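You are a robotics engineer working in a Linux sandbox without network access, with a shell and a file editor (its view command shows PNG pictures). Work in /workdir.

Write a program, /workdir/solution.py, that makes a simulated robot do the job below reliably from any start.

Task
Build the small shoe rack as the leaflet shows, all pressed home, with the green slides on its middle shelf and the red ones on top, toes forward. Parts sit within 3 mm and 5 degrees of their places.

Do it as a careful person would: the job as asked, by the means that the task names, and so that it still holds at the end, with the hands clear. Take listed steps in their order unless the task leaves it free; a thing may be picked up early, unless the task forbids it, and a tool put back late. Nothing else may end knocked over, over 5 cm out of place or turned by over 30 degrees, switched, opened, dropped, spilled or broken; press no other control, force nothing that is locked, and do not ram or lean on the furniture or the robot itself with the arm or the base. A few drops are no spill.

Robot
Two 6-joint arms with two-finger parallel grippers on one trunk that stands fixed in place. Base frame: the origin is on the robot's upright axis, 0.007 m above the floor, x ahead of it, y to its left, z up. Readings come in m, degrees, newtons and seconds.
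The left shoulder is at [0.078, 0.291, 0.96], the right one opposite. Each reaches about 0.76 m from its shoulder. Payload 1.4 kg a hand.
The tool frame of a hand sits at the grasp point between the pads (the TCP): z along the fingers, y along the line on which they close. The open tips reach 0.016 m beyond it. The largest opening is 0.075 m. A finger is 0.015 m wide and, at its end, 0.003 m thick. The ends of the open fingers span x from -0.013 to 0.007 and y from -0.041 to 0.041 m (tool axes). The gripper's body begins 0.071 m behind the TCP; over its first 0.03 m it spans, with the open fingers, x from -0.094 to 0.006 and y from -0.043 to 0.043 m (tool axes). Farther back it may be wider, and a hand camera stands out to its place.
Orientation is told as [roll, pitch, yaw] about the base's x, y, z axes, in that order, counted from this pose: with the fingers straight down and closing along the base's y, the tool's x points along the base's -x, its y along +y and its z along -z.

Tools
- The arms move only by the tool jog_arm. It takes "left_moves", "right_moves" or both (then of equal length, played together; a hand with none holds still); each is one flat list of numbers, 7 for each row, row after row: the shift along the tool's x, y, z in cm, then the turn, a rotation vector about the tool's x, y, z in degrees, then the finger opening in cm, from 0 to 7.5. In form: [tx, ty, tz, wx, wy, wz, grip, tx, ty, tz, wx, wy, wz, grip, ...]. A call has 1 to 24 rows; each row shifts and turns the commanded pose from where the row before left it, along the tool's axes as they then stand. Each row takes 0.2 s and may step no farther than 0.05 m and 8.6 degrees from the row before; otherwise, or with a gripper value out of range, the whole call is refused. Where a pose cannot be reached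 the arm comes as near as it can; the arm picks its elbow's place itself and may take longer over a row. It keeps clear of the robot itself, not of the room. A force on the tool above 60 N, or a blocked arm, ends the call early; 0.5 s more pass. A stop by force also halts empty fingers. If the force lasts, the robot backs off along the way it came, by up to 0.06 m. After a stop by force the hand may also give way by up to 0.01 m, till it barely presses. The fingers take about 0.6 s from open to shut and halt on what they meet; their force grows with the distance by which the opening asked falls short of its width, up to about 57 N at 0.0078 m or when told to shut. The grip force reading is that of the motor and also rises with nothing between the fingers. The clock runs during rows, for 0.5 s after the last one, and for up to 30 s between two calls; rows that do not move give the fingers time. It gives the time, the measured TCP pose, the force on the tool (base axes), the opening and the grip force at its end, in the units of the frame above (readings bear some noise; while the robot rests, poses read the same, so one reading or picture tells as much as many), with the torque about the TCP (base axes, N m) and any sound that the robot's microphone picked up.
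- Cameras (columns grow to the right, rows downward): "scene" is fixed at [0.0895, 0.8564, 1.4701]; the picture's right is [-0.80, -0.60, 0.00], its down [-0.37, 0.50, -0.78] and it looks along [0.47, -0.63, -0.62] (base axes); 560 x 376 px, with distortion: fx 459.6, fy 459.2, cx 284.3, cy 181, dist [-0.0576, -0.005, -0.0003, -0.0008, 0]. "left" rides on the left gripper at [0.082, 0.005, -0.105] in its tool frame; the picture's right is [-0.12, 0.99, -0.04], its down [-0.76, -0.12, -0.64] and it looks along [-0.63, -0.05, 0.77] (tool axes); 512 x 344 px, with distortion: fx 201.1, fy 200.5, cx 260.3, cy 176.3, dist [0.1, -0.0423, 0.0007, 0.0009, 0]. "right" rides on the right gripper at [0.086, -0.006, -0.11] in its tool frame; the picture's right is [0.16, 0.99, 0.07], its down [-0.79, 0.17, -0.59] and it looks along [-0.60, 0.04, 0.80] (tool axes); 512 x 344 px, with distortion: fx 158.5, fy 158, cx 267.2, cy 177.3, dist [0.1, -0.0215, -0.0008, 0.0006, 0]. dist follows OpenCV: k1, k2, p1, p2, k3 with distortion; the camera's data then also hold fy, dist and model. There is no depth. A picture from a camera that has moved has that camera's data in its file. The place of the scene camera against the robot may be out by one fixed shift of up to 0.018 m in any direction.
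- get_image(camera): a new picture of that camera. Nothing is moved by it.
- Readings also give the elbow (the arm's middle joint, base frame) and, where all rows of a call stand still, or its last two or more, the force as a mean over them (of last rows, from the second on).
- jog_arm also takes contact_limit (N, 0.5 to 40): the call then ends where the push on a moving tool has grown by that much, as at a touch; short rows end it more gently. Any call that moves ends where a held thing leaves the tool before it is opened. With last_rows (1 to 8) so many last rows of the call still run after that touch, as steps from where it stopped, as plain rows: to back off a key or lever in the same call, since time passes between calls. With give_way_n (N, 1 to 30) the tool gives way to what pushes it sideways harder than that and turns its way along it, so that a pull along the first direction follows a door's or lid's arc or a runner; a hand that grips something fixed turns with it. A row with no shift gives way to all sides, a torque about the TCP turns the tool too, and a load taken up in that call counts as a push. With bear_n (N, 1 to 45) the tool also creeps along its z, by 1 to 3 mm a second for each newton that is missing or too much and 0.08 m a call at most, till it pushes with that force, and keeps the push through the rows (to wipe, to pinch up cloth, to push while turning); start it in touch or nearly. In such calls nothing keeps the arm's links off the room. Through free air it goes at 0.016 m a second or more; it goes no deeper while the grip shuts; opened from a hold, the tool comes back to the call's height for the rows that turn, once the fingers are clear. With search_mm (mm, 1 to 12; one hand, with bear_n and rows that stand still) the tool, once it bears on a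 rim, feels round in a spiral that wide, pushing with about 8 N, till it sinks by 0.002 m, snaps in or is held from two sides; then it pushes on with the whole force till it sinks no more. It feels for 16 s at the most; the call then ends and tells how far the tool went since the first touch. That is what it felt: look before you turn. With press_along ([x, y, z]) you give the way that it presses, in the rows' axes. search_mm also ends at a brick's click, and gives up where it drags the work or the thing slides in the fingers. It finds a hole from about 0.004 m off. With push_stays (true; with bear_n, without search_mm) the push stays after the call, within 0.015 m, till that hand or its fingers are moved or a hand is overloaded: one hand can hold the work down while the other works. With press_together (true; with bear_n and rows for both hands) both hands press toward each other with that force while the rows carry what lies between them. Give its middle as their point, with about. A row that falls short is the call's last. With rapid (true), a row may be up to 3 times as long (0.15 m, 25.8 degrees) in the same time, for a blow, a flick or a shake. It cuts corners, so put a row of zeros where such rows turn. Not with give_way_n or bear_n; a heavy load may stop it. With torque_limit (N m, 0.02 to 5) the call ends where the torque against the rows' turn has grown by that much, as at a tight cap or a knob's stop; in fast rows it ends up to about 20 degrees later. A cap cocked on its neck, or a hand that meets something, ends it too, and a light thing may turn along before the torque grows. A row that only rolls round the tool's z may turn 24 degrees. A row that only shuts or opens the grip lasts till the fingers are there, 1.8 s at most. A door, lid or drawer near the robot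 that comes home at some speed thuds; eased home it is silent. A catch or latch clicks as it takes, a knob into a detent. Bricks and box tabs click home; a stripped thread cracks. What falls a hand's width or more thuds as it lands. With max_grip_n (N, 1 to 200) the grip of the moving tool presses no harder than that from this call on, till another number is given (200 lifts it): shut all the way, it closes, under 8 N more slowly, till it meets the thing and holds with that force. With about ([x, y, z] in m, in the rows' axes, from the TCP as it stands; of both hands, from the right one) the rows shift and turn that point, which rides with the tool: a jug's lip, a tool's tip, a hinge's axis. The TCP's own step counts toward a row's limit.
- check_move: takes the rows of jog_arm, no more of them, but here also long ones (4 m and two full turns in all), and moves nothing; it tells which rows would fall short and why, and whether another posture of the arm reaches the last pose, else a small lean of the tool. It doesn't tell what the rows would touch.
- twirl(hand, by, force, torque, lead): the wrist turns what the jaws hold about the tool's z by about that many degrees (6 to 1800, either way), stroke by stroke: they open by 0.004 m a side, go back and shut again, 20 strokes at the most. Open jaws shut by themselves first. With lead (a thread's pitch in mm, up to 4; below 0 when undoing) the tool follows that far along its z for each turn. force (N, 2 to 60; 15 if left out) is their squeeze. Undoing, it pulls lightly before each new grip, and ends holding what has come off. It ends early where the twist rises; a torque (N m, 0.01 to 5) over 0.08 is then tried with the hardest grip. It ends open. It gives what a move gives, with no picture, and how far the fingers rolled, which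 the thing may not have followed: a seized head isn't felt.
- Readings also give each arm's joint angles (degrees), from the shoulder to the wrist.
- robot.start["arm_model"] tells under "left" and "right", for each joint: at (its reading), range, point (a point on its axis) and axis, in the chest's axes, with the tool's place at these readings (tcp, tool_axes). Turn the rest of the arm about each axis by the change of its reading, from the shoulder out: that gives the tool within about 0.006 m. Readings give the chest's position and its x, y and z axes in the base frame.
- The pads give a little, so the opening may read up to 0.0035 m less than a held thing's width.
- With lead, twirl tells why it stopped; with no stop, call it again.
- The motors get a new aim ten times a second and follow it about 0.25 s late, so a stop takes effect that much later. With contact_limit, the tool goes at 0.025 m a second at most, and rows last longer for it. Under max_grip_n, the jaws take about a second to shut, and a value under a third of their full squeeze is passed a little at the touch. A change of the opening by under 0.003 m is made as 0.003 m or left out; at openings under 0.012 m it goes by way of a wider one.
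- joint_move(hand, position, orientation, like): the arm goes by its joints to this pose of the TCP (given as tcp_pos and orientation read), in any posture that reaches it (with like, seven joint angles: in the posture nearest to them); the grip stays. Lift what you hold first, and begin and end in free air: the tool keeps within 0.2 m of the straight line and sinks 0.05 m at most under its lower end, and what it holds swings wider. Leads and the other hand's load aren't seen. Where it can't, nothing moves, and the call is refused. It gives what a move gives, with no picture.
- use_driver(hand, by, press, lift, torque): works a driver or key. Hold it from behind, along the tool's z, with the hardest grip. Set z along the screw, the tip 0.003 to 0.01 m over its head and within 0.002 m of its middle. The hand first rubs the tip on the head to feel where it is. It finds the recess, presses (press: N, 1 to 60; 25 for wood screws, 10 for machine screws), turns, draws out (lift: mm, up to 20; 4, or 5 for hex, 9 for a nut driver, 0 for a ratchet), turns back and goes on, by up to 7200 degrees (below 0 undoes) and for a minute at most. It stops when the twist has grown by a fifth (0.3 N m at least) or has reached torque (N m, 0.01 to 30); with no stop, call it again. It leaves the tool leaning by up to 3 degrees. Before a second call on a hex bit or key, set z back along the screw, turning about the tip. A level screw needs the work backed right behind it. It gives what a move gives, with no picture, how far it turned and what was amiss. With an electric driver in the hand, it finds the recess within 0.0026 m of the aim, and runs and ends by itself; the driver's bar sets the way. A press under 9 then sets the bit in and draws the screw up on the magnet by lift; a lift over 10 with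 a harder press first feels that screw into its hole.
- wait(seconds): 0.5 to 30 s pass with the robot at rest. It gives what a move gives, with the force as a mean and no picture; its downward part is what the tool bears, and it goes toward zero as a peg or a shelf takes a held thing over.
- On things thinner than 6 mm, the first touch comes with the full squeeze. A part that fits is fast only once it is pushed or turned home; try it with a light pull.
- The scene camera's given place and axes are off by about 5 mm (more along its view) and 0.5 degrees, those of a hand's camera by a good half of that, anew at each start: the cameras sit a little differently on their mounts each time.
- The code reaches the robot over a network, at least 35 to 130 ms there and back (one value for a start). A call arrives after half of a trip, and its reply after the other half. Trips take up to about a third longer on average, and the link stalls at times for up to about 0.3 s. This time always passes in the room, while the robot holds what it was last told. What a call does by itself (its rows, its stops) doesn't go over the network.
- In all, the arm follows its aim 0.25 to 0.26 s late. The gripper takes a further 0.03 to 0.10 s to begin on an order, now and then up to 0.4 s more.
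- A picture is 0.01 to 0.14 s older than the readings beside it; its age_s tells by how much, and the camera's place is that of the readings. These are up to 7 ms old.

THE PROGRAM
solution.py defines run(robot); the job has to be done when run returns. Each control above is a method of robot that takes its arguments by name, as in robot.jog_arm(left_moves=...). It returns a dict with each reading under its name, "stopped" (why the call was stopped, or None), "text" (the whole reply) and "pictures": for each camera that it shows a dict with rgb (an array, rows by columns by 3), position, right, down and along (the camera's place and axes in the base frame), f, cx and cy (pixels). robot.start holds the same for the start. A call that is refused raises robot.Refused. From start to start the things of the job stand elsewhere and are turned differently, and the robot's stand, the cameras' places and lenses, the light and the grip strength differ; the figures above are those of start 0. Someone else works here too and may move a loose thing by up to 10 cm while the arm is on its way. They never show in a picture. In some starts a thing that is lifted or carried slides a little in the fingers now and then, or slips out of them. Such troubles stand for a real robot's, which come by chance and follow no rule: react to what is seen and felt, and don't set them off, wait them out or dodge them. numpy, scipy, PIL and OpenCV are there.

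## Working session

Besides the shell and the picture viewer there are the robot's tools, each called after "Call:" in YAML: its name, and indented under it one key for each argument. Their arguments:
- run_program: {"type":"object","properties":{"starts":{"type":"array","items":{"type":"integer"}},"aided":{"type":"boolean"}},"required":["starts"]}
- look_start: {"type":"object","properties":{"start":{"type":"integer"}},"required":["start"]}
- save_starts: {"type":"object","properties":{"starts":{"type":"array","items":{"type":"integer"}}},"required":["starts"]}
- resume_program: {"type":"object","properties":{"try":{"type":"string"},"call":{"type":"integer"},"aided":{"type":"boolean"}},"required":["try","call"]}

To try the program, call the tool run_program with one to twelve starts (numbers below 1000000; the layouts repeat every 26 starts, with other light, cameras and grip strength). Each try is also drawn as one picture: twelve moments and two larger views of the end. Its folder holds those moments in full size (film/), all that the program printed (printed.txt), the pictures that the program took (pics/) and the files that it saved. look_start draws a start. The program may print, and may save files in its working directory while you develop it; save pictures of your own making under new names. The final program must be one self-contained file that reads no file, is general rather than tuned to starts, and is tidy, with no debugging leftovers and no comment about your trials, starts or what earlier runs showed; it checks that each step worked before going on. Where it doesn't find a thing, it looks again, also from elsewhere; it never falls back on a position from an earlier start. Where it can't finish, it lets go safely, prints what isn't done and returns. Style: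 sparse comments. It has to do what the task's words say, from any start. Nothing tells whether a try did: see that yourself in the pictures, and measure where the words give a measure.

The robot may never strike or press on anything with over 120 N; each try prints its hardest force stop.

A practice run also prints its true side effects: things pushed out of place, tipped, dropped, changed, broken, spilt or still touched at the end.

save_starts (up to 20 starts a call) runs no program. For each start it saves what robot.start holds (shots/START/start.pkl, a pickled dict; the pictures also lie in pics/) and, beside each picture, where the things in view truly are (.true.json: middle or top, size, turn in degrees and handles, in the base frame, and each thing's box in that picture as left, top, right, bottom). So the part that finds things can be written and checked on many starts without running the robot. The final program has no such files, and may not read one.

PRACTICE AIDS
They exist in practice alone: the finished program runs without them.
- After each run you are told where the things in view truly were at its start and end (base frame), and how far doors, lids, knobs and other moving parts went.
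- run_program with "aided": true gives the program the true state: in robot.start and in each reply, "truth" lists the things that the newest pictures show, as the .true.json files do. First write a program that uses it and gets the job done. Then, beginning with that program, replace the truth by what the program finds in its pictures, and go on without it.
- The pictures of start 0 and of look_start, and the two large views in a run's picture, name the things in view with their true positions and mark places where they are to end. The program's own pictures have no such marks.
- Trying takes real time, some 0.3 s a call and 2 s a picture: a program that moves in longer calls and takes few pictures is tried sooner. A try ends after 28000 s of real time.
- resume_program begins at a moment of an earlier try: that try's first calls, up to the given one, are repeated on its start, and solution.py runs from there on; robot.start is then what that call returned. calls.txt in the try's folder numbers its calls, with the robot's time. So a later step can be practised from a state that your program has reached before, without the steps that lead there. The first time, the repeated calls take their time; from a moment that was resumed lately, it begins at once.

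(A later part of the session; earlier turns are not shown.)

```bash
cd /workdir && cat src/arms.py && cat ed.py x1.py mockall.sh t1.py
```

```text
# ---------------------------------------------------------------- moving the arms

OPEN = 0.075


class Trouble(Exception):
    """A step didn't go as it should."""


class Arms:
    """Moves the soft, sticky arms so that the hands truly get where they should."""

    STICKING = np.array([0.1, 0.3, 0.15, 0.6, 0.45, 0.4])
    SCATTER = np.array([0.1, 0.15, 0.25, 0.25, 0.2, 0.2])

    def __init__(self, robot, world):
        self.robot, self.world = robot, world
        self.aim = dict(world.q)
        self.opening = {hand: min(world.width[hand], OPEN) for hand in SIDE}
        self.droop = {hand: np.zeros(6) for hand in SIDE}
        self.force = {hand: np.zeros(3) for hand in SIDE}
        self.snaps, self.stopped = 0, None

    def send(self, paths, pressing=False, **options):
        """Runs the hands' aims through lists of joint angles, a row for each, and lets the arms come to rest."""
        longest = max(len(path) for path in paths.values()) + 2
        for first in range(0, longest, 24):
            moves, aims = {}, {}
            for hand, path in paths.items():
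                q = np.asarray(path)[np.minimum(np.arange(first, min(first + 24, longest)), len(path) - 1)]
                T = forward(hand, np.vstack([self.aim[hand], q]))[0]
                steps = untwist(inv(T[:-1]) @ T[1:])
                rows = np.c_[100 * steps[:, :3], np.degrees(steps[:, 3:]), np.full(len(q), 100 * self.opening[hand])]
                moves[hand + "_moves"], aims[hand] = rows.ravel().tolist(), q[-1]
            try:
                reply = self.robot.jog_arm(**moves, **options)
            except self.robot.Refused as refusal:
                raise Trouble(f"a move was refused: {refusal}")
            self.aim.update(aims)
            self.world.read(reply)
            self.force = {hand: np.array(reply[hand + "_contact_force"]) for hand in SIDE}
            self.snaps += sum(line.count("snap") for line in reply["text"].split("\n") if "heard" in line)
            self.stopped = reply["stopped"] or ("out of reach" if "out of reach" in reply["text"] else None)
            if self.stopped:
                self.aim.update({hand: self.world.q[hand] for hand in paths})
                if pressing:
                    return
                raise Trouble(f"a move ended early: {self.stopped}")

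    def paced(self, hand, path, stride):
        """Rows along a path of joint angles, at most stride apart, easing in and out."""
        path = np.vstack([self.aim[hand], path])
        path = np.vstack([np.linspace(a, b, 2 + int(np.abs(b - a).max()))[1:] for a, b in zip(path, path[1:])])
        path = np.vstack([self.aim[hand], path])
        T = forward(hand, path)[0]
        far, turn = gap(T[:-1], T[1:])
        run = np.r_[0, np.cumsum(np.maximum(far / stride, turn / min(8.2, 250 * stride)) + 1e-9)]
        n = int(np.ceil(run[-1] + (1 if run[-1] > 2 else 0)))
        pace = np.r_[0.5, np.ones(n - 2), 0.5] if n > 3 else np.ones(n)
        at = np.cumsum(pace) / pace.sum() * run[-1]
        return np.stack([np.interp(at, run, joint) for joint in path.T], 1)

    def lead(self, hand, change):
        """How far the aims must lie beyond the joints to move them by this change."""
        return self.droop[hand] + self.STICKING * np.clip(change / 0.1, -1, 1)

    def learn(self, hand, change):
        miss = self.aim[hand] - self.world.q[hand] - self.lead(hand, change)
        self.droop[hand] += np.clip(miss, -0.8, 0.8) * 0.5 * (np.abs(change) > 0.3)

    def grip(self, hand, opening, force=200):
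        self.opening[hand] = opening
        self.send({hand: [self.aim[hand]]}, max_grip_n=force)

    def joints(self, hand, goal):
        q, room = self.world.joints_for(hand, goal)
        if np.min(room) < 0:
            raise Trouble("a pose is out of reach")
        return q

    def glide(self, hand, goal, stride=0.015):
        """A straight move."""
        here, q = self.world.hand(hand), self.world.q[hand]
        path = self.joints(hand, blend(here, goal, np.linspace(0, 1, 2 + int(gap(here, goal)[0] / 0.01))[1:]))
        leads = self.lead(hand, np.diff(np.vstack([q, path]), axis=0))
        self.send({hand: self.paced(hand, np.vstack([q + leads[0], path + leads]), stride)})

    def approach(self, hand, goal, back, again=False):
        """Draws back and comes to the goal with each joint running one way, so that the last miss can be taken off."""
        q, off = self.joints(hand, np.array([goal, shift(*back) @ goal]))
        if again:
            aim, way, reached = self.approached
            aim = aim + (q - reached) - 0.4 * np.clip(q - reached, -self.SCATTER, self.SCATTER)
        else:
            way = np.where(q > off, 1, -1)
            aim = q + self.lead(hand, way)
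        swing = np.maximum(2 * self.STICKING + 2 * self.SCATTER - np.abs(q - off), 0)
        self.send({hand: self.paced(hand, [self.world.q[hand] + off - q, aim + off - q - way * swing, aim + off - q, aim], 0.004)})
        self.approached = aim, way, self.world.q[hand]
        self.learn(hand, way)

    def sink(self, hand, depth):
        """Goes on straight down after an approach."""
        here = self.world.hand(hand)
        change = self.joints(hand, shift(z=-depth) @ here) - self.world.q[hand]
        self.send({hand: self.paced(hand, [self.aim[hand] + change], 0.003)})

    def press(self, points, most):
        """Hands bear straight down on their points, harder and harder, till something snaps or an aim leads a joint by most."""
        rest = {hand: self.world.q[hand] for hand in points}
        trim = {hand: np.zeros(6) for hand in points}
        for force in (8, 16, 23, 29, 34, 39, 44):
            paths, spent = {}, []
            for hand, q in rest.items():
                lead = trim[hand] + force * 0.7 ** (len(points) - 1) * yielding(hand, q, points[hand])
                share = min(most / np.abs(lead).max(), 1)
                paths[hand] = self.paced(hand, [np.clip(q + share * lead, JOINT_LOW, JOINT_HIGH)], 0.012)
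                spent.append(share < 1)
            if self.snaps:
                break
            self.send(paths, pressing=True)
            sunk = max((forward(hand, q)[0] - forward(hand, self.world.q[hand])[0])[2, 3] for hand, q in rest.items())
            if all(spent) or self.stopped or sunk > 0.014 + 0.0006 * force:
                break
            for hand, q in rest.items():
                trim[hand][3:] += 0.7 * (q - self.world.q[hand])[3:]
        for pressing in (True, False):
            if pressing or self.stopped:
                self.send({hand: self.paced(hand, [q], 0.025) for hand, q in rest.items()}, pressing)

    def room(self, hand, q, obstacles, width=None):
        """Clearance of the arm and what it holds, at each of a stack of joint angles."""
        world = self.world
        centres, radii = world.balls(hand, q, width)
        held = world.held(hand)
        between = apply(world.relative(held, hand), held.shape.points * world.size) if held else FINGER_GAP
        centres, radii = np.concatenate([centres, apply(world.hand(hand, q=q), between)], -2), np.r_[radii, np.zeros(len(between))]
        return np.minimum(clearance(centres, radii, *obstacles[0]), ball_distance(centres, radii, *obstacles[1]) - 0.015)

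    def standoff(self, hand, T, least, way=None):
        """The nearest pose, at least so far off T, that has free air round it."""
        world = self.world
        poses = shift(*(np.arange(0, 0.17, 0.01)[:, None] * (way_off(T) if way is None else way)).T) @ T
        q, room = world.joints_for(hand, poses)
        n = max(np.argmax(np.r_[room < 1, True]), 1)
        clear = self.room(hand, q[:n], world.obstacles(hand, [world.held(hand)]), max(self.opening[hand], world.width[hand]))
        return poses[np.argmax(np.minimum(clear, 0.02) + np.minimum(np.arange(n) - 100 * least, 0))]

    def back_off(self, hand, least, way=None):
        self.glide(hand, self.standoff(hand, self.world.hand(hand), least, way))

    def route(self, hand, goal):
        """Corners of a path in joint angles that keeps clear of everything."""
        world, start = self.world, self.world.q[hand]
        obstacles = world.obstacles(hand, [world.held(hand)])
        width = max(world.width[hand], self.opening[hand])
        A, B = forward(hand, np.array([start, goal]))[0]
        ends = self.room(hand, np.array([start, goal]), obstacles, width) - 0.003

        def shortfall(q):
            T = forward(hand, q)[0]
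            needed = np.minimum(np.minimum(ends[0] + 0.25 * gap(T, A)[0], ends[1] + 0.25 * gap(T, B)[0]), 0.022)
            return needed - self.room(hand, q, obstacles, width)

        n = 500
        vias = forward(hand, start + world.rng.choice([0, 0, 0.3, 0.5, 0.7, 1, 1], (n, 1)) * (goal - start))[0]
        size = world.rng.uniform(0.1, 1.6, (n, 1))
        vias[:, :3, 3] += size * world.rng.normal([-0.04, 0, 0.07], 0.06, (n, 3))
        outward = rz(bearing(hand, vias[:, :3, 3]))[..., 1] * world.rng.normal(-0.1, 0.2, (n, 1))
        vias[:, :3, :3] = rot(size * (outward + world.rng.normal(0, 0.3, (n, 1)) * UP)) @ vias[:, :3, :3]
        q, room = inverse(hand, vias)
        q = q[room > 5]
        nodes = np.vstack([start, goal, q[shortfall(q) < 0][:100]])

        @functools.cache
        def blocked(i, j):
            return shortfall(np.linspace(nodes[i], nodes[j], 3 + int(np.abs(nodes[j] - nodes[i]).max() / 2.5))).max()

        far = length((nodes[:, None] - nodes) * [1, 1, 1, 0.6, 0.5, 0.3]) + 10 * (1 - np.eye(len(nodes)))
        for allowed in (0, 0.012):
            for i, j in zip(*np.unravel_index(np.argsort(far[0][:, None] + far + far[1], None), far.shape)):
                if blocked(0, i) <= allowed and blocked(j, 1) <= allowed and blocked(i, j) <= allowed:
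                    return nodes[list(dict.fromkeys([0, i, j, 1]))]
        raise Trouble("no clear way for the arm")

    def travel(self, hand, goal, check=None):
        """Goes by a clear way. With a check, it does so in legs and ends, telling False, where the check fails."""
        corners = np.array(self.route(hand, self.joints(hand, goal)))
        change = corners[-1] - corners[-2]
        corners[-1] += self.lead(hand, change)
        rows = self.paced(hand, corners[1:], 0.01)
        for leg in np.array_split(rows, 1 + len(rows) // 24 if check else 1):
            self.send({hand: self.paced(hand, leg, 0.035 if check else 0.045)})
            if check and not check():
                return False
        self.learn(hand, change)
        return True
import re
def sub(f,a,b):
    f='/workdir/src/%s.py'%f;s=open(f).read();assert s.count(a)==1,(f,a,s.count(a));open(f,'w').write(s.replace(a,b))
def setdef(f,name,text):
    """Replaces a function or method (text '' removes it)."""
    f='/workdir/src/%s.py'%f;s=open(f).read()
    m=list(re.finditer(r'^(|    )def %s\(.*\n(?:\1 .*\n|\n(?=\n*\1 ))*'%name,s,re.M));assert len(m)==1,(name,len(m));m=m[0]
    text=text.lstrip('\n');open(f,'w').write(s[:m.start()]+text+(s[m.end():] if text else s[m.end():].lstrip('\n')))
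FIRST, LAST = 0, 14
def run(robot):
    trace(Job, 'take', 'watch', 'release', 'hand_over', 'put_down', 'recover')
    olower = Job.lower
    def lower(j, *a):
        checkpoint(j, 's%d' % n); return olower(j, *a)
    Job.lower = lower; n = -1
    try:
        job = dev_job(robot)
        for n, (name, f, a) in list(enumerate(job.steps()))[FIRST:LAST]:
            checkpoint(job, n); log('STEP', n, name); job.attempt(f, *a)
        checkpoint(job, LAST); job.let_go(); print('DONE')
    except Exception as e: log(traceback.format_exc()); print('FAILED at', n, repr(e))
    print([l.split('TROUBLE')[1].strip()[:50] for l in open('log.txt') if 'TROUBLE' in l][:8])
    finish()
cd /workdir; python mock.py 0 2 4 6 8 10 12 14 16 18 20 22 24 > /tmp/m0 2>/tmp/e0 & python mock.py 1 3 5 7 9 11 13 15 17 19 21 23 25 > /tmp/m1 2>/tmp/e1; wait; sort -n /tmp/m0 /tmp/m1; tail -n 4 /tmp/e0 /tmp/e1
exec(open('mock.py').read().split("if __name__")[0])
oroute=Arms.route
def route(a,hand,goal):
    try: return oroute(a,hand,goal)
    except Trouble:
        w=a.world;th=w.held(hand);ob=w.obstacles(hand,[th]);fr,bx=ob[0][:2]
        for q in np.linspace(w.q[hand],goal,7):
            T=w.hand(hand,q=q)@(w.relative(th,hand) if th else np.eye(4));C,r=w.balls(hand,q);P=np.vstack([C,apply(T,th.shape.points*w.size if th else FINGER_GAP)]);r=np.r_[r,np.zeros(len(P)-len(r))]
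            d=np.array([box_distance(apply(T_,P),b)-r for T_,b in zip(fr,bx)]);k,i=np.unravel_index(d.argmin(),d.shape)
            print(hand,q.round(0),T[:3,3].round(2),'yaw %.0f tilt %.0f'%(yaw_of(T),tilt_of(T)),'%.3f %.3f'%(a.room(hand,q,ob),d.min()),'box',k,'ball',i)
        raise SystemExit
Arms.route=route
for i in map(int,sys.argv[1:]):
    try: dry(i)
    except SystemExit: print()
```

```bash
cd /workdir && cat src/world.py
```

```text
# ---------------------------------------------------------------- where everything is

TINTS = {"blue": (-0.6, 0.3, 1.0), "cream": (0.6, 0.3, 0.1), "pink": (0.9, -0.6, 0.4),
         "green": (-0.8, 1.4, -0.6), "red": (1.0, -1.4, 0.4), "wood": (0.8, 0.4, -1.2), "pale": (0.2, 0.4, 0.4)}
ROBOT_BOX = np.array([[-0.25, -0.42, 0.82], [0.142, 0.42, 0.885]])


def spread(mm, deg):
    """Standard deviations of a pose, from millimetres and degrees."""
    return np.r_[np.ones(3) * mm / 1000, np.radians(np.ones(3) * deg)]


class Thing:
    """Its parent is None (the room), a hand or another thing. T is None while its place is unknown."""

    def __init__(self, name, shape, colour=None):
        self.name, self.shape, self.colour = name, shape, colour
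        self.parent, self.T, self.fit, self.done = None, None, None, False

    def placed(self):
        return self.T is not None and (not isinstance(self.parent, Thing) or self.parent.placed())

    def root(self):
        """The thing that this one moves with."""
        return self.parent.root() if isinstance(self.parent, Thing) and self.shape is not SLIDE else self


class World:
    """A Kalman filter over the things' poses and size, the work's height and the errors of arms and cameras."""

    PLAY = np.array([0.12, 0.1, 0.12, 0.25, 0.3, 0.4, 0.0003, 0.0003, 0.0003])

    def __init__(self, start):
        self.rng = np.random.default_rng(0)
        self.x, self.P, self.at = np.zeros(0), np.zeros((0, 0)), {}
        self.shelves = [Thing("shelf", SHELF, "pale") for _ in range(3)]
        self.slides = [Thing(f"{c} slide", SLIDE, c) for c in ("green", "green", "red", "red")]
        self.tubes = [Thing("tube", TUBE) for _ in BLOCK_HOLES]
        self.block = Thing("tube block", BLOCK, "wood")
        self.things = self.shelves + [self.block] + self.slides + self.tubes
        self.add("size", [1.0], [0.05])
        self.add("floor", [0.75], [0.015])
        self.add("scene", 0, spread(11, 0.7))
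        self.q, self.width, self.lens, self.mount = {}, {}, {}, {}
        for hand in SIDE:
            self.add((hand, "joints"), 0, [1.0, 1.0, 1.2, 2.2, 2.2, 3.0])
            self.add((hand, "sag"), [1.0, 1.0, 0.0], [1.0, 1.5, 4.0])
            self.add((hand, "base"), 0, [0.002] * 3)
            self.add((hand, "tool"), 0, spread(2, 1))
            self.add((hand, "mount"), 0, spread(2.5, 0.35))
            self.add((hand, "play"), 0, self.PLAY)
            self.lens[hand] = View(hand, start["pictures"][hand])
            self.mount[hand] = inv(read_pose(start, hand)) @ self.lens[hand].T
        self.lens["scene"] = View("scene", start["pictures"]["scene"])
        for thing in self.things:
            self.add(thing, 0, np.zeros(6))
        for tube, hole in zip(self.tubes, BLOCK_HOLES):
            self.put(tube, self.block, shift(*hole), spread([0.6, 0.6, 0.4], 0.5))
        self.fences = [(np.eye(4), ROBOT_BOX)]
        self.read(start)

    # -- the filter

    def add(self, key, mean, sigma):
        self.at[key] = slice(len(self.x), len(self.x) + len(sigma))
        self.x, self.P = np.pad(self.x, (0, len(sigma))), np.pad(self.P, (0, len(sigma)))
        self.renew(key, sigma)
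        self.x[self.at[key]] = mean

    def renew(self, key, sigma, kept=0.0):
        at, kept = self.at[key], kept * np.ones(len(sigma))
        self.x[at] *= kept
        self.P[at] *= kept[:, None]
        self.P[:, at] *= kept
        self.P[at, at] += np.diag(np.square(sigma) * (1 - kept ** 2))

    def get(self, key, X=None):
        return (self.x if X is None else X)[..., self.at[key]]

    def linear(self, value, x):
        values = value(x + 1e-6 * np.eye(len(x) + 1, len(x), -1))
        return values[0], (values[1:] - values[0]).T / 1e-6

    def doubt(self, value):
        H = self.linear(value, self.x)[1]
        return H @ self.P @ H.T

    def fuse(self, value, info, pull=0.0):
        """Takes in a measurement of value(x), given as its information matrix and vector."""
        x = self.x
        for _ in range(2):
            seen, H = self.linear(value, x)
            PH = self.P @ H.T
            gain = PH @ inv(np.eye(len(H)) + info @ H @ PH)
            x = self.x + gain @ (pull - info @ (seen + H @ (self.x - x)))
        P = self.P - gain @ info @ PH.T
        self.x, self.P = x, (P + P.T) / 2

    def assume(self, residual, sigma):
        self.fuse(residual, np.diag(1 / np.square(sigma)))

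    def read(self, reply):
        for hand in SIDE:
            q = inverse(hand, read_pose(reply, hand))[0]
            moved = np.abs(q - self.q.get(hand, q))
            backlash = (np.minimum(moved, 0.1) / self.PLAY[:6]) ** 2 / 2
            self.renew((hand, "play"), self.PLAY, np.exp(-np.r_[moved / 3 + backlash, [moved.max() / 20] * 3]))
            self.q[hand], self.width[hand] = q, reply[hand + "_width"]

    # -- poses, for the estimate or for a stack X of states

    @property
    def size(self):
        return self.get("size")[0]

    @property
    def floor(self):
        return self.get("floor")[0]

    def hand(self, hand, X=None, q=None):
        q = self.q[hand] if q is None else q
        T, joints, axes = forward(hand, q)
        weight_at = (T[..., None, :3, 3] + 2 * joints[..., 4:5, :]) / 3
        levers = -np.cross(axes, weight_at - joints)[..., 1:4, 2]
        play = self.get((hand, "play"), X)
        q = q + self.get((hand, "joints"), X) + play[..., :6] + (self.get((hand, "sag"), X) * levers) @ np.eye(3, 6, 1)
        base = pose(np.eye(3), self.get((hand, "base"), X) + play[..., 6:])
        return base @ forward(hand, q)[0] @ twist(self.get((hand, "tool"), X))

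    def joints_for(self, hand, goal):
        """Joint readings at which the hand truly has this pose, and the room that they leave."""
        q, room = inverse(hand, goal)
        for _ in range(2):
            q, room = inverse(hand, goal @ inv(self.hand(hand, q=q)) @ forward(hand, q)[0])
        return q, room

    def camera(self, camera, X=None):
        if camera == "scene":
            return self.lens[camera].T @ twist(self.get(camera, X))
        return self.hand(camera, X) @ self.on_hand(camera, X)

    def on_hand(self, hand, X=None):
        return self.mount[hand] @ twist(self.get((hand, "mount"), X))

    def place(self, thing, X=None):
        if thing is None:
            return np.eye(4)
        if thing in SIDE:
            return self.hand(thing, X)
        return self.within(thing.parent, thing.T @ twist(self.get(thing, X)), X)

    def within(self, parent, T, X=None):
        """Pose in the room of a pose in a parent; in a thing it is given at the nominal size."""
        return self.place(parent, X) @ (scaled(T, self.get("size", X)) if isinstance(parent, Thing) else T)

    def relative(self, thing, parent, X=None):
        T = inv(self.place(parent, X)) @ self.place(thing, X)
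        return scaled(T, 1 / self.get("size", X)) if isinstance(parent, Thing) else T

    def put(self, thing, parent, T, sigma):
        thing.parent, thing.T = parent, T
        self.renew(thing, sigma)

    def attach(self, thing, parent):
        T, at = self.relative(thing, parent), self.at[thing]
        F = np.eye(len(self.x))
        F[at] = self.linear(lambda X: untwist(inv(T) @ self.relative(thing, parent, X)), self.x)[1]
        self.x[at], self.P = 0, F @ self.P @ F.T
        thing.parent, thing.T = parent, T

    def loosen(self, thing, sigma, frame=None):
        """The thing may have moved by so much, in the axes of frame and about its origin."""
        A = np.eye(4) if frame is None else inv(self.place(thing)) @ frame
        G = np.kron(np.eye(2), A[:3, :3])
        G[:3, 3:] = np.cross(A[:3, 3], A[:3, :3].T).T
        thing.T = thing.T @ twist(self.get(thing))
        self.x[self.at[thing]] = 0
        self.P[self.at[thing], self.at[thing]] += G * np.square(sigma) @ G.T

    def stir(self, thing, mm, deg):
        """The thing may have slid: any way in a hand, else along what it lies on."""
        if thing.parent in SIDE:
            self.loosen(thing, spread([mm, mm / 3, mm], [deg, 1.5 * deg, deg]), self.hand(thing.parent))
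        else:
            self.loosen(thing, spread([mm, mm, mm / 10], [deg / 6, deg / 6, deg]), shift(*self.place(thing)[:3, 3]))

    def rest(self, thing, height, up=UP, mm=1.0, deg=0.7):
        """The thing lies level, its axis `up` upright and its origin at a nominal height over the work."""
        def residual(X):
            T = self.place(thing, X)
            return np.c_[T[:, 2, 3:] - self.get("floor", X) - height * self.get("size", X), T[:, :2, :3] @ up]
        self.assume(residual, spread(mm, deg)[2:5])

    def known(self):
        return [thing for thing in self.things if thing.placed()]

    def snapshot(self, thing):
        return thing.parent, thing.T, self.x.copy(), self.P.copy()

    def restore(self, thing, snapshot):
        thing.parent, thing.T, self.x, self.P = *snapshot[:2], snapshot[2].copy(), snapshot[3].copy()

    def held(self, hand):
        return next((thing for thing in self.known() if thing.parent == hand), None)

    # -- what stands in the way

    def mark_out(self):
        """Notes where the work surely bears, and fences off what lies behind and beside the things."""
        self.ground = np.vstack([apply(self.place(thing), box_corners(*thing.shape.boxes[0])[::2] * self.size / 2)[:, :2]
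                                 for thing in self.known() if thing.parent is None])
        frame = self.place(self.shelves[0]) @ self.facing(self.shelves[0])
        points = np.vstack([apply(inv(frame) @ self.place(thing), thing.shape.points * self.size) for thing in self.known()])
        right, back = points.max(0)[:2] + [0.12, 0.03]
        self.fences += [(frame, np.array([[-2, back, -1], [2, 2, 0.25]])), (frame, np.array([[right, -2, -1], [2, 2, 2]])),
                        (frame, np.array([[-2, back + 0.12, -1], [2, 2, 2]]))]

    def facing(self, shelf):
        """The turn that makes a shelf's y point away from the robot."""
        return pose(rz(0 if self.place(shelf)[0, 1] > 0 else 180))

    def boxes(self, skip=()):
        pairs = self.fences + [(T, box * self.size) for thing in self.known() if thing not in skip
                               for T in [self.place(thing)] for box in thing.shape.boxes]
        return inv(np.array([T for T, _ in pairs])), np.array([box for _, box in pairs])

    def balls(self, hand, q=None, width=None):
        """Centres and radii of the balls of a hand and its arm."""
        q = self.q[hand] if q is None else q
        own = hand_balls(self.width[hand] if width is None else width, self.mount[hand][:3, 3])
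        centres, radii = link_balls(*forward(hand, q)[1:])
        return np.concatenate([apply(self.hand(hand, q=q), own[:, :3]), centres], -2), np.r_[own[:, 3], radii]

    def screens(self, camera, skip=()):
        """The boxes and balls that can hide something from a camera."""
        frames, boxes = (a[len(self.fences):] for a in self.boxes(skip))
        balls = [self.balls(hand) for hand in SIDE if hand != camera]
        return (frames, boxes + [[-0.002, -0.002, 0], [0.002, 0.002, 0]],
                np.vstack([c for c, _ in balls]), np.concatenate([r for _, r in balls]) + 0.007)

    def obstacles(self, hand, skip=()):
        return (*self.boxes(skip), self.floor), self.balls(OTHER[hand])

    # -- looking

    def view(self, camera, picture):
        view = View(camera, picture)
        if camera != "scene":
            self.mask_hand(view)
        return view

    def mask_hand(self, view):
        view.cover([apply(inv(self.on_hand(view.camera)), piece) for piece in hand_pieces(self.width[view.camera])])

    def take(self, fit, seen, prior):
        self.fuse(seen, inv(fit.spread) - inv(prior), np.linalg.solve(fit.spread, fit.shift))

    def see_fingers(self, view):
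        hand, edges = view.camera, finger_edges(self.width[view.camera])
        T = inv(self.on_hand(hand))

        def seen(X):
            return untwist(inv(self.on_hand(hand, X) @ T))

        prior = self.doubt(seen)
        fit = Fit(view, -view.soft.max(2), T, prior, lambda _: edges, np.zeros(6))
        if fit.share > 0.6:
            self.take(fit, seen, prior)

    def match(self, view, thing):
        """The best fit of a thing near where it should be; None if too little of it can be seen."""
        def in_camera(X=None):
            return scaled(inv(self.camera(view.camera, X)) @ self.place(thing, X), 1 / self.get("size", X))

        def visible_edges(at):
            edges = shape.edges(inv(at)[:3, 3])
            whole = len(edges)
            edges = edges[view.shows(apply(at, edges[:, :3]))[1]]
            edges = edges[~hidden(camera[:3, 3], apply(camera, apply(at, edges[:, :3]) * self.size), *screens)]
            edges = edges[(edge_frame(view, at, edges)[2] * edges[:, 6:9]).sum(1) * shape.inset > 0.55]
            return edges if len(edges) > min(0.35 * whole, 70) else edges[:0]

        shape, T = thing.shape, in_camera()
        camera, screens = self.camera(view.camera), self.screens(view.camera, [thing])
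        edges = visible_edges(T)
        if not len(edges):
            return None
        image = view.tinted(TINTS.get(thing.colour))

        def seen(X):
            return untwist(inv(T) @ in_camera(X))

        prior = self.doubt(seen) + np.diag(spread(0.01, 0.005) ** 2)
        J = np.c_[edges[:, 6:9], np.cross(edges[:, :3], edges[:, 6:9])]
        blur = np.sqrt(((J @ prior) * J).sum(1).mean()) / shape.inset
        starts = likely_shifts(view, image, T, prior, blur, edges, shape.inset, self.rng)
        fit = max((Fit(view, image, T, prior, visible_edges, d) for d in starts), key=lambda f: f.count * f.share)
        fit.seen, fit.prior, fit.blur = seen, prior, blur
        return fit

    def locate(self, view, thing):
        """True if the thing was seen about where expected, False if not, None if that place can't be seen."""
        fit = self.match(view, thing)
        if fit is None:
            return None
        if fit.share < (0.8 if fit.blur > 2 else 0.6) or fit.surprise > 6 or not has_colour(view, thing, fit):
            return False
        self.take(fit, fit.seen, fit.prior)
        thing.fit = fit
        return True

    def candidates(self, view, thing, lying, count=4):
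        """Poses, turned from `lying` about the upright, at which the thing's outline shows in a plan view."""
        edges = thing.shape.edges(apply(inv(lying), 9 * UP))
        top = apply(lying, edges[:, :3] * self.size)[:, 2].mean()
        cell, corner = 0.003, np.array([0.1, -0.75])
        ground = np.dstack([*(np.mgrid[:260, :510] * cell + corner[:, None, None]), np.full((260, 510), top)])
        uv, ok = view.shows(apply(inv(self.camera(view.camera)), ground))
        ok = np.float32(ok)
        plan = sample(view.tinted(TINTS[thing.colour or "pale"]), uv) * ok
        plan = np.tanh((plan - cv2.GaussianBlur(plan, (0, 0), 4) / (cv2.GaussianBlur(ok, (0, 0), 4) + 1e-6)) / 25) * ok
        yaws = np.arange(0, 360, 15) if thing.shape is SLIDE else np.arange(0, 180, 4)
        scores = []
        for yaw in yaws:
            R, stencil = (rz(yaw) @ lying[:3, :3])[:2], np.zeros((131, 131), np.float32)
            for way in (-1, 1):
                at = np.int32(np.round((edges[:, :3] + way * thing.shape.inset * edges[:, 6:9]) @ R.T * self.size / cell))
                np.add.at(stencil, tuple(np.clip(at.T + 65, 0, 130)), -way / len(edges))
            scores.append(cv2.filter2D(plan, -1, stencil, borderType=cv2.BORDER_CONSTANT))
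        best, turn, found = np.max(scores, 0), np.argmax(scores, 0), []
        for _ in range(count):
            i, j = np.unravel_index(best.argmax(), best.shape)
            found.append(pose(rz(yaws[turn[i, j]]), [*ground[i, j, :2], 0]) @ lying)
            cv2.circle(best, (int(j), int(i)), 14, -9, -1)
        return found

    def search(self, view, thing, ways):
        """Looks for a thing all over a picture. A way is how it may lie: its turn and height over the work."""
        before, best = self.snapshot(thing), None
        slide, was = thing.shape is SLIDE, yaw_of(self.place(thing)) if thing.placed() else 0
        for lying in ways:
            metric = shift(z=self.floor) @ scaled(lying, self.size)
            for T, turn in itertools.product(self.candidates(view, thing, metric), (0, 180)):
                if not slide and not -90 <= wrap(yaw_of(T) + turn - was) < 90:
                    continue
                self.put(thing, None, pose(rz(turn) @ T[:3, :3], T[:3, 3]), spread(9, 9 if slide else 3))
                self.rest(thing, lying[2, 3], lying[2, :3], 2.5, 1.2)
                fit = None if self.overlaps(thing) else self.match(view, thing)
                if fit and fit.share > 0.8 and has_colour(view, thing, fit):
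                    self.loosen(thing, spread([100, 100, 0], [0, 0, 45]), shift(*T[:3, 3]))
                    self.take(fit, fit.seen, fit.prior)
                    merit = fit.count * fit.share ** 4
                    if not self.overlaps(thing) and (best is None or merit > best[0]):
                        best, thing.fit = (merit, self.snapshot(thing)), fit
                self.restore(thing, before)
        if best:
            self.restore(thing, best[1])
        return bool(best)

    def overlaps(self, thing):
        core = apply(self.place(thing), (thing.shape.points + thing.shape.middle) / 2 * self.size)
        frames, boxes = self.boxes([other for other in self.things if thing in (other, other.parent, other.root())])
        inside = apply(frames, core)
        return ((inside > boxes[:, :1]) & (inside < boxes[:, 1:])).all(2).any(0).mean() > 0.15


def colour_of(view, thing, fit):
    """Red over green and blue over green, as logarithms, just inside the edges."""
    uv = view.project(apply(fit.pose, fit.edges[:, :3] - thing.shape.inset * fit.edges[:, 6:9]))[0]
    logs = np.log(sample(view.soft, uv) + 5)
    return logs[:, ::2] - logs[:, 1:2]


def has_colour(view, thing, fit):
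    red, blue = colour_of(view, thing, fit).T
    test = {"green": (red < -0.2) & (blue < -0.15), "red": red > 0.5, "wood": red - blue > 0.1}
    return np.mean(test.get(thing.colour, True)) > 0.7


def hidden(eye, P, frames, boxes, centres, radii):
    """Whether boxes or balls lie between eye (one, or one for each point) and the points P."""
    eye = np.atleast_2d(eye)
    a = apply(frames, eye)
    step = apply(frames, P) - a + 1e-12
    t0, t1 = (boxes[:, :1] - a) / step, (boxes[:, 1:] - a) / step
    near, far = np.minimum(t0, t1).max(2), np.maximum(t0, t1).min(2)
    ray, to_ball = P - eye, centres[:, None] - eye
    t = np.clip((to_ball * ray).sum(2) / (ray * ray).sum(1), 0, 1)
    return ((near < far) & (near < 1) & (far > 0)).any(0) | (length(to_ball - t[..., None] * ray) < radii[:, None]).any(0)


def box_distance(P, box):
    d = np.abs(P - box.mean(0)) - (box[1] - box[0]) / 2
    return length(np.maximum(d, 0)) + np.minimum(d.max(-1), 0)


def clearance(P, radii, frames, boxes, floor):
    """Least distance of each set of balls (P, radii) from boxes and from the work's top, up to about 0.05 m."""
    flat = np.float32(P.reshape(-1, 3))
    room = np.minimum(flat[:, 2] - floor, 0.1)
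    for T, box in zip(np.float32(frames), np.float32(boxes)):
        local = T[:3, :3] @ flat.T + T[:3, 3:]
        near = np.flatnonzero(((local > box[0, :, None] - 0.1) & (local < box[1, :, None] + 0.1)).all(0))
        room[near] = np.minimum(room[near], box_distance(local[:, near].T, box))
    return (room.reshape(P.shape[:-1]) - radii).min(-1)


def ball_distance(P, radii, centres, other_radii):
    square = (P * P).sum(-1)[..., None] - 2 * P @ centres.T + (centres * centres).sum(1)
    return ((np.sqrt(np.abs(square)) - other_radii).min(-1) - radii).min(-1)
```

```bash
cd /workdir && cat src/plan.py src/eyes.py
```

```text
# ---------------------------------------------------------------- choosing grips and places

NEVER, NARROW = 1000.0, 0.005
SAME = {TUBE: np.array([flip @ pose(rz(a)) for flip in (np.eye(4), pose(rx(180), TUBE_LENGTH * UP)) for a in range(0, 360, 15)]),
        SHELF: pose(rz([0, 180])), SLIDE: np.eye(4)[None]}


class Grip:
    """A hand's pose in a thing, the opening to come with, the width that it holds, and its drawback."""

    def __init__(self, T, opening, width, cost):
        self.T, self.opening, self.width, self.cost = T, opening, width, cost


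def grips_for(shape, s):
    if shape is TUBE:
        return [Grip(pose(tool_axes(0, tilt), (TUBE_LENGTH * s - 0.016) * UP) @ shift(z=-short), 0.04, 2 * TUBE_RADIUS * s,
                     400 * short + (tilt < 0)) for tilt in range(-90, 91, 6) for short in (0, 0.008)]
    if shape is SLIDE:
        return [Grip(pose(tool_axes(heading, tilt), np.array([0.017 + way * back, 0, 0.024]) * s), OPEN, 0.055 * s,
                     abs(tilt - 15) / 40 + 60 * back)
                for heading, way in ((0, -1), (180, 1)) for tilt in (-20, 0, 15, 25, *range(33, 75, 4)) for back in (0, 0.012)]
    rim = [Grip(pose(tool_axes(heading, tilt), (0, RIM_AT * s, 0)), 0.026, 0.0134 * s, abs(tilt - 15) / 40)
           for heading in (0, 180) for tilt in range(-18, 55, 3)]
    edge = [Grip(pose(tool_axes(heading, 90) @ rz(roll), np.array([x, 0.002 - SHELF_HALF[1], -SKIRT / 2]) * s), 0.04, SKIRT * s,
                 1 + abs(heading - 90) / 60 + 15 * abs(x))
            for heading in range(45, 136, 15) for roll in (-90, 90) for x in (-0.05, 0, 0.05)]
    rib = [Grip(pose(tool_axes(heading, tilt), (SLOT_PITCH[0] / 2 * s, heading / 90 * (tilt - 21) * 0.00018, -0.009)) @ shift(-0.0015, 0, -0.016),
                0.03, 0.008 * s, 12 + abs(tilt - 21) / 40) for heading in (-90, 90) for tilt in range(0, 55, 3)]
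    return rim + edge + rib


def way_off(T):
    """The way that a hand leaves a grip: up, or backwards if one finger is under the other."""
    return np.where(np.abs(T[..., 2, 1:2]) < 0.7, UP, -T[..., :3, 2])


def backed(T, distance):
    return pose(T[..., :3, :3], T[..., :3, 3] + np.asarray(distance)[..., None] * way_off(T))


class Planner:
    def __init__(self, world):
        self.world = world

    def grips(self, thing, hand):
        """The grips at which the hand's body stays off the thing itself."""
        s = self.world.size
        body = hand_balls(OPEN, self.world.mount[hand][:3, 3])[FINGER_BALLS:]
        grips = grips_for(thing.shape, s)
        centres = apply(np.array([grip.T for grip in grips]), body[:, :3])
        room = np.min([box_distance(centres, box * s) for box in thing.shape.boxes], 0) - body[:, 3]
        return [grip for grip, free in zip(grips, room.min(1)) if free > 0.006]

    def rate(self, hand, poses, opening, skip=(), bearing_on=None):
        """Cost of each hand pose, by the room for the joints and round the arm, there and on the way in."""
        world, flat = self.world, poses.reshape(-1, 4, 4)
        cost, live = np.zeros(len(flat)), np.flatnonzero(inverse(hand, flat)[1] > -20)
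        boxes = world.boxes(skip)
        for distance in (0, 0.04):
            if not len(live):
                break
            q, room = world.joints_for(hand, backed(flat[live], distance))
            if bearing_on is not None and not distance:
                give = yielding(hand, q, apply(flat[live], bearing_on[None])[:, 0])
                cost[live] += 3 * length(give[:, 3:])
                room = np.minimum(room, 10 + joint_room(q + 45 * give))
            live, q, room = live[room > 4], q[room > 4], room[room > 4]
            centres, radii = world.balls(hand, q, opening)
            radii[:FINGER_BALLS] -= 0.006
            clear = clearance(centres, radii, *boxes, world.floor)
            cost[live] += 8 / np.minimum(room, 30) + 0.012 / np.clip(clear, 0.001, 0.025)
            live = live[clear > 0.006]
        result = np.full(len(flat), NEVER)
        result[live] = cost[live]
        return result.reshape(poses.shape[:-2])

    def rate_grips(self, hand, thing, places, grips, pressing=False):
        """Costs by place, grip and way round."""
        turns = scaled(SAME[thing.shape], self.world.size)
        poses = places[..., None, None, :, :] @ turns @ np.array([grip.T for grip in grips])[:, None]
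        bearing_on = np.zeros(3) if pressing and thing.shape is TUBE else None
        cost = self.rate(hand, poses, max(grip.width for grip in grips) + NARROW, [thing], bearing_on)
        return cost + np.array([grip.cost / 2 for grip in grips])[:, None]

    def turned(self, thing, grip, way):
        return Grip(scaled(SAME[thing.shape][way], self.world.size) @ grip.T, grip.opening, grip.width, grip.cost)

    def pick(self, things, goal):
        """The hand, thing and grip that get to the goal with the least trouble."""
        options = []
        grips = {hand: self.grips(things[0], hand) for hand in SIDE}
        ahead = {hand: self.rate_grips(hand, things[0], goal, grips[hand], True).min(1) for hand in SIDE}
        if things[0].shape is SLIDE:
            ahead = self.relay(things[0], goal)[0]
        if things[0].shape is SHELF:
            edge = {hand: min(cost for cost, grip in zip(ahead[hand], grips[hand]) if abs(grip.T[2, 1]) > 0.7) for hand in SIDE}
            ahead = {hand: np.minimum(ahead[hand], 4 + edge[OTHER[hand]]) for hand in SIDE}
        for hand, (rank, thing) in itertools.product(SIDE, enumerate(thing for thing in things if thing.placed())):
            cost = self.rate_grips(hand, thing, self.world.place(thing), grips[hand]) + np.minimum(ahead[hand], 30)[:, None]
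            g, way = np.unravel_index(cost.argmin(), cost.shape)
            options.append((cost.min() + 0.6 * (rank // 2), hand, thing, self.turned(thing, grips[hand][g], way)))
        best = min(options, key=lambda option: option[0], default=[NEVER])
        if best[0] >= NEVER:
            raise Trouble(f"no hand can take the {things[0].name}")
        return best[1:]

    def present_grip(self, hand):
        world = self.world
        return Grip(inv(world.relative(world.held(hand), hand)), world.width[hand] + 0.012, world.width[hand], 0)

    def delivery(self, hand, goal):
        """The way round in which the hand can bring what it holds to the goal, or None."""
        thing = self.world.held(hand)
        cost = self.rate_grips(hand, thing, goal, [self.present_grip(hand)], True)[0]
        return SAME[thing.shape][cost.argmin()] if cost.min() < NEVER else None

    def push_options(self, hand, thing, point):
        """Ways for a hand's shut fingers to bear down on a point: cost, pose in the thing, spot of the hand, its arm's balls."""
        world, options = self.world, []
        ways = [(FINGERTIP, range(0, 88 if thing.shape is SHELF else 43, 3))]
        ways += [(np.array([FINGER_FRONT, 0, z]), [90]) for z in (-0.04, -0.025, -0.01) if thing.shape is TUBE]
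        for spot, tilts in ways:
            poses = pose(tool_axes(*combinations(range(-120, 121, 3), tilts)), point) @ shift(*-spot)
            cost = self.rate(hand, shift(z=0.006) @ poses, 0, bearing_on=spot)
            options += [(c, T, spot) for c, T in zip(cost, poses) if c < NEVER]
        return [(cost, inv(world.place(thing)) @ T, spot, world.balls(hand, world.joints_for(hand, T)[0], 0))
                for cost, T, spot in sorted(options, key=lambda option: option[0])[:60]]

    def pushes(self, thing, points):
        """For each of one or two points (the left one first) a hand, its pose in the thing and the spot that bears."""
        choices = []
        for hands in itertools.combinations(SIDE, len(points)):
            options = [[(hand, *option) for option in self.push_options(hand, thing, point)] for hand, point in zip(hands, points)]
            choices += itertools.product(*options)
        for choice in sorted(choices, key=lambda choice: sum(option[1] for option in choice)):
            if len(choice) == 1 or ball_distance(*choice[0][4], *choice[1][4]) > 0.04:
                return [(hand, T, spot) for hand, _, T, spot, _ in choice]
        raise Trouble(f"no hand can press the {thing.name}")

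    def opening(self, hand, thing, grip):
        """The widest opening at which the fingers keep off the things around."""
        world = self.world
        q = world.joints_for(hand, world.place(thing) @ grip.T)[0]
        for opening in np.linspace(grip.opening, grip.width + NARROW, 6):
            centres, radii = world.balls(hand, q, opening)
            if clearance(centres[:FINGER_BALLS], radii[:FINGER_BALLS], *world.boxes([thing]), 0) > 0.002:
                break
        return opening

    def onward(self, hand, thing, places, goal, count):
        """The best grips for the goal, and the costs of taking the thing on to it from each of the places."""
        grips = self.grips(thing, hand)
        there = self.rate_grips(hand, thing, goal, grips, True).min(1)
        best = np.argsort(there)[:np.clip((there < NEVER).sum(), 1, count)]
        grips = [grips[g] for g in best]
        return grips, self.rate_grips(hand, thing, places, grips) + there[best, None]

    def free(self, thing, places, margin, skip=()):
        points = apply(places, thing.shape.points * self.world.size)
        return clearance(points, 0, *self.world.boxes([thing, *skip]), 0) > margin

    def meeting(self, giver, goal):
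        """Where in the air one hand holds a shelf out, and the grip with which the other takes it."""
        world, taker = self.world, OTHER[giver]
        thing, held = world.held(giver), self.present_grip(giver)
        x, y, z, yaw = world.rng.uniform([0.28, -0.25, world.floor + 0.17, -180], [0.6, 0.25, world.floor + 0.45, 180], (2500, 4)).T
        places = shift(x, y, z) @ pose(rz(yaw))
        places = places[inverse(giver, places @ held.T)[1] > 10][:500]
        places = places[self.free(thing, places, 0.04)]
        grips, cost = self.onward(taker, thing, places, goal, 70)
        cost += self.rate(giver, places @ held.T, held.opening, [thing])[:, None, None]
        balls = {hand: hand_balls(0.04, world.mount[hand][:3, 3]) for hand in SIDE}
        poses = SAME[SHELF] @ np.array([grip.T for grip in grips])[:, None]
        apart = ball_distance(apply(poses, balls[taker][:, :3]), balls[taker][:, 3], apply(held.T, balls[giver][:, :3]), balls[giver][:, 3])
        cost += NEVER * (apart < 0.03) + 0.2 / np.clip(apart, 0.03, 0.06)
        for k, g, way in zip(*np.unravel_index(np.argsort(cost, None)[:(cost < NEVER).sum()], cost.shape)):
            theirs = world.balls(giver, world.joints_for(giver, backed(places[k] @ held.T, [0, 0.04]))[0], 0.04)
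            ours = world.balls(taker, world.joints_for(taker, backed(places[k] @ poses[g, way], [0, 0.05]))[0], 0.04)
            if ball_distance(*ours, theirs[0].reshape(-1, 3), np.tile(theirs[1], 2)).min() > 0.03:
                return places[k], self.turned(thing, grips[g], way)
        raise Trouble("the hands can't meet")

    def stations(self, thing):
        """Free places to put a thing down: on the work, or on the block or a shelf that lies there."""
        world, n = self.world, 1500
        hull = cv2.convexHull(np.float32(world.ground))
        spots = world.rng.uniform(world.ground.min(0), world.ground.max(0), (n, 2))
        spots = [[*spot, world.floor] for spot in spots if cv2.pointPolygonTest(hull, tuple(spot), False) > 0]
        for support in world.shelves[1:] + [world.block]:
            if thing.shape is SLIDE and support.placed() and support.parent is None:
                top = support.shape.boxes[0, 1] * world.size
                spots += list(apply(world.place(support), top * world.rng.uniform([-0.7, -0.4, 1], [0.7, 0.4, 1], (n // 15, 3))))
        places = pose(rz(world.rng.uniform(0, 360, len(spots))), spots) @ scaled(lying(thing)[0], world.size)
        return places[self.free(thing, shift(z=0.01) @ places, 0.008)]

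    def relay(self, thing, goal):
        """Costs of getting to the goal, by way of places to grip anew: for each hand's grips, and for those places."""
        places, direct, here = self.stations(thing), {}, {}
        for hand in SIDE:
            grips = self.grips(thing, hand)
            direct[hand] = self.rate_grips(hand, thing, goal, grips, True).min(-1)
            here[hand] = self.rate_grips(hand, thing, places, grips).min(-1)
        ahead = direct
        for _ in range(3):
            onward = 2 + np.min([(here[hand] + ahead[hand]).min(1) for hand in SIDE], 0)
            ahead = {hand: np.minimum(direct[hand], (here[hand] + onward[:, None]).min(0, initial=NEVER)) for hand in SIDE}
        return ahead, places, onward

    def station(self, hand, goal=None):
        """Where to put down what the hand holds; with a goal, on the way there."""
        thing = self.world.held(hand)
        places, onward = (self.stations(thing), 0) if goal is None else self.relay(thing, goal)[1:]
        held = self.present_grip(hand)
        cost = onward + self.rate(hand, places @ held.T, held.opening, [thing])
        if not (cost < NEVER).any():
            raise Trouble(f"no place to put the {thing.name} down")
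        return places[cost.argmin()]


# ---------------------------------------------------------------- finding things

# Places to look round from (for the left hand, mirrored for the right): x, y, z, heading, tilt.
LOOKOUTS = [(0.36, 0.37, 1.05, -8, 24), (0.40, 0.17, 1.08, -28, 32), (0.33, 0.20, 1.03, 25, 12), (0.50, 0.30, 1.03, -60, 38),
            (0.24, 0.42, 1.02, 0, 2), (0.54, 0.36, 1.05, 10, 36)]


def lookout(hand, n):
    x, y, z, heading, tilt = LOOKOUTS[n]
    return pose(tool_axes(SIDE[hand] * heading, tilt), (x, SIDE[hand] * y, z))


def lying(thing):
    """The ways in which a thing may lie on the work."""
    if thing.shape is TUBE:
        return [pose(ry(90), (-TUBE_LENGTH / 2, 0, TUBE_RADIUS))]
    return [shift(z=SHELF_HEIGHT if thing.shape is SHELF else 0.0)]


class Eyes:
    def __init__(self, robot, world, arms):
        self.robot, self.world, self.arms = robot, world, arms
        self.gauged = {"scene"}

    def view(self, camera):
        return self.world.view(camera, self.robot.get_image(camera=camera)["pictures"][camera])

    def tour(self):
        """Pictures of all cameras, with the free hands at one lookout after another."""
        world, arms = self.world, self.arms
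        for n in range(len(LOOKOUTS)):
            for hand in SIDE:
                q = world.joints_for(hand, lookout(hand, n))[0]
                if not world.held(hand) and arms.room(hand, q, world.obstacles(hand), OPEN) > 0.04:
                    arms.opening[hand] = OPEN
                    with contextlib.suppress(Trouble):
                        arms.travel(hand, lookout(hand, n))
            yield [self.view(camera) for camera in ("scene", *SIDE)]

    def survey(self):
        """Finds all things and, from the shelves' patterns, the errors of arms and cameras."""
        world = self.world
        colours = {camera: {} for camera in world.lens}

        def scan(view):
            for shelf in set(world.shelves) & self.scan(view):
                colours[view.camera][shelf] = np.median(colour_of(view, shelf, shelf.fit), 0)

        for hand in SIDE:
            world.see_fingers(world.lens[hand])
            world.mask_hand(world.lens[hand])
        scan(world.lens["scene"])
        for n, views in enumerate(self.tour()):
            for view in views:
                scan(view)
            compared = [seen for seen in colours.values() if len(seen) == 3]
            if n >= 2 and compared and len(world.known()) == len(world.things) and all(colours[hand] for hand in SIDE):
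                break
        else:
            missing = {thing.name for thing in world.things if not thing.placed()}
            raise Trouble("not found: " + (", ".join(missing) or "a clear view of the shelves"))
        tone = {shelf: sum(seen[shelf] for seen in compared) for shelf in world.shelves}
        blue = min(tone, key=lambda shelf: tone[shelf] @ [1, -1])
        world.shelves = [blue] + sorted(set(tone) - {blue}, key=lambda shelf: tone[shelf] @ [1, 0.5])
        for shelf, colour in zip(world.shelves, ("blue", "cream", "pink")):
            shelf.name, shelf.colour = colour + " shelf", colour
        world.mark_out()

    def review(self):
        """Looks round till every thing has been seen again, where it was or elsewhere."""
        world, seen = self.world, set()
        for thing in world.known():
            if thing.root() is thing:
                world.stir(thing, 3, 2)
        for views in self.tour():
            for view in views:
                seen |= {thing.root() for thing in self.scan(view, seen)}
            if all(thing.root() in seen or thing.done or thing.parent in SIDE for thing in world.things):
                return

    def scan(self, view, sure=()):
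        """The things that a picture shows; those that aren't where they were are looked for all over it."""
        world, seen = self.world, set()
        fits = {shelf: shelf.placed() and world.match(view, shelf) for shelf in world.shelves}
        for shelf in sorted((s for s in fits if fits[s]), key=lambda s: -fits[s].count * fits[s].share ** 4):
            if world.locate(view, shelf):
                seen.add(shelf)
                self.gauged.add(view.camera)
        if view.camera not in self.gauged and any(shelf.placed() for shelf in world.shelves):
            return seen
        for thing in world.things:
            if thing in seen or thing.shape is TUBE and isinstance(thing.parent, Thing):
                continue
            found = world.locate(view, thing) if thing.placed() else False
            if found is False and thing.root() is thing and thing.parent not in SIDE and not thing.done and thing not in sure:
                found = world.search(view, thing, lying(thing))
            if found:
                seen.add(thing)
        return seen

    def look(self, cameras, things):
        """Takes new pictures and returns those of the things that they show, even if these have shifted a little."""
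        world, seen = self.world, set()
        views = [self.view(camera) for camera in cameras]
        for thing in world.known():
            if thing.root() is thing:
                world.stir(thing, 0.3, 0.15)
        anchors = [shelf for shelf in world.shelves if shelf.parent not in SIDE]
        for view in views:
            for thing in anchors + [thing for thing in things if thing not in anchors]:
                if thing.placed() and world.locate(view, thing):
                    seen.add(thing.root())
        for thing, (mm, deg) in itertools.product(things, ((3, 2), (8, 8), (10, 20))):
            if thing.placed() and thing.root() not in seen and (deg < 10 or thing.parent in SIDE):
                before = world.snapshot(thing.root())
                world.stir(thing.root(), mm, deg)
                if any([world.locate(view, thing) for view in views]):
                    seen.add(thing.root())
                else:
                    world.restore(thing.root(), before)
        return {thing for thing in things if thing.root() in seen}

    def confirm(self, cameras, things):
        missing = set(things) - self.look(cameras, things)
        if missing:
            raise Trouble(f"the {missing.pop().name} isn't seen where it should be")

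    def sight(self, camera, poses, things, focus):
        """Information on how two things stand to each other that a camera would get from each of the poses."""
        world, lens, doubt = self.world, self.world.lens[camera], 0
        for thing in things:
            own = thing.shape.marks
            P = apply(world.place(thing), own * world.size)
            ray = P - poses[:, None, :3, 3]
            eyes = np.repeat(poses[:, :3, 3], len(P), 0)
            shown = lens.shows(apply(inv(poses), P))[1]
            shown &= ~hidden(eyes, eyes + ray.reshape(-1, 3), *world.screens(camera, [thing])).reshape(shown.shape)
            weight = shown * (lens.f[0] / np.maximum(length(ray), 0.15) / 0.2) ** 2 / len(P)
            if thing.shape is SHELF:
                weight *= np.clip(-3 * unit(ray)[..., 2] - 0.5, 0.02, 1) ** 2
            weight *= np.clip(5 * shown.mean(1, keepdims=True) - 1.5, 0, 1)
            across = np.eye(3) - unit(ray)[..., None] * unit(ray)[..., None, :]
            J = point_motion(P - focus)
            doubt = doubt + inv(np.einsum("pia,np,npij,pjb->nab", J, weight, across, J, optimize=True) + np.diag(spread(30, 3) ** -2))
        return inv(doubt)

    def vantage(self, hand, things, spots):
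        """A pose from which this hand's camera best helps the others to see how two things meet at the spots."""
        world, focus, n = self.world, spots.mean(0), 4000
        heading, tilt, roll, far = world.rng.uniform([-150, 15, -70, 0.13], [150, 100, 70, 0.45], (n, 4)).T
        axes = tool_axes(heading, tilt) @ rz(roll + 90)
        cameras = pose(axes @ rot(world.rng.normal([0.1, 0, 0], [0.25, 0.35, 0], (n, 3))), focus - far[:, None] * axes[..., 2])
        poses = cameras @ inv(world.on_hand(hand))
        q, room = world.joints_for(hand, poses)
        keep = np.flatnonzero(room > 8)
        keep = keep[self.arms.room(hand, q[keep], world.obstacles(hand), OPEN) > 0.035][:300]
        if not len(keep):
            return None
        info = self.sight(hand, cameras[keep], things, focus)
        for camera in ("scene", OTHER[hand]):
            info += 0.3 * self.sight(camera, world.camera(camera)[None], things, focus)
        J = point_motion(spots - focus) * [[1], [1], [0.5]]
        error = np.sqrt(np.einsum("pia,nab,pib->n", J, inv(info), J) / len(spots))
        return poses[keep[np.argmin(error * (1 + length(q[keep] - world.q[hand]) / 600))]]
```

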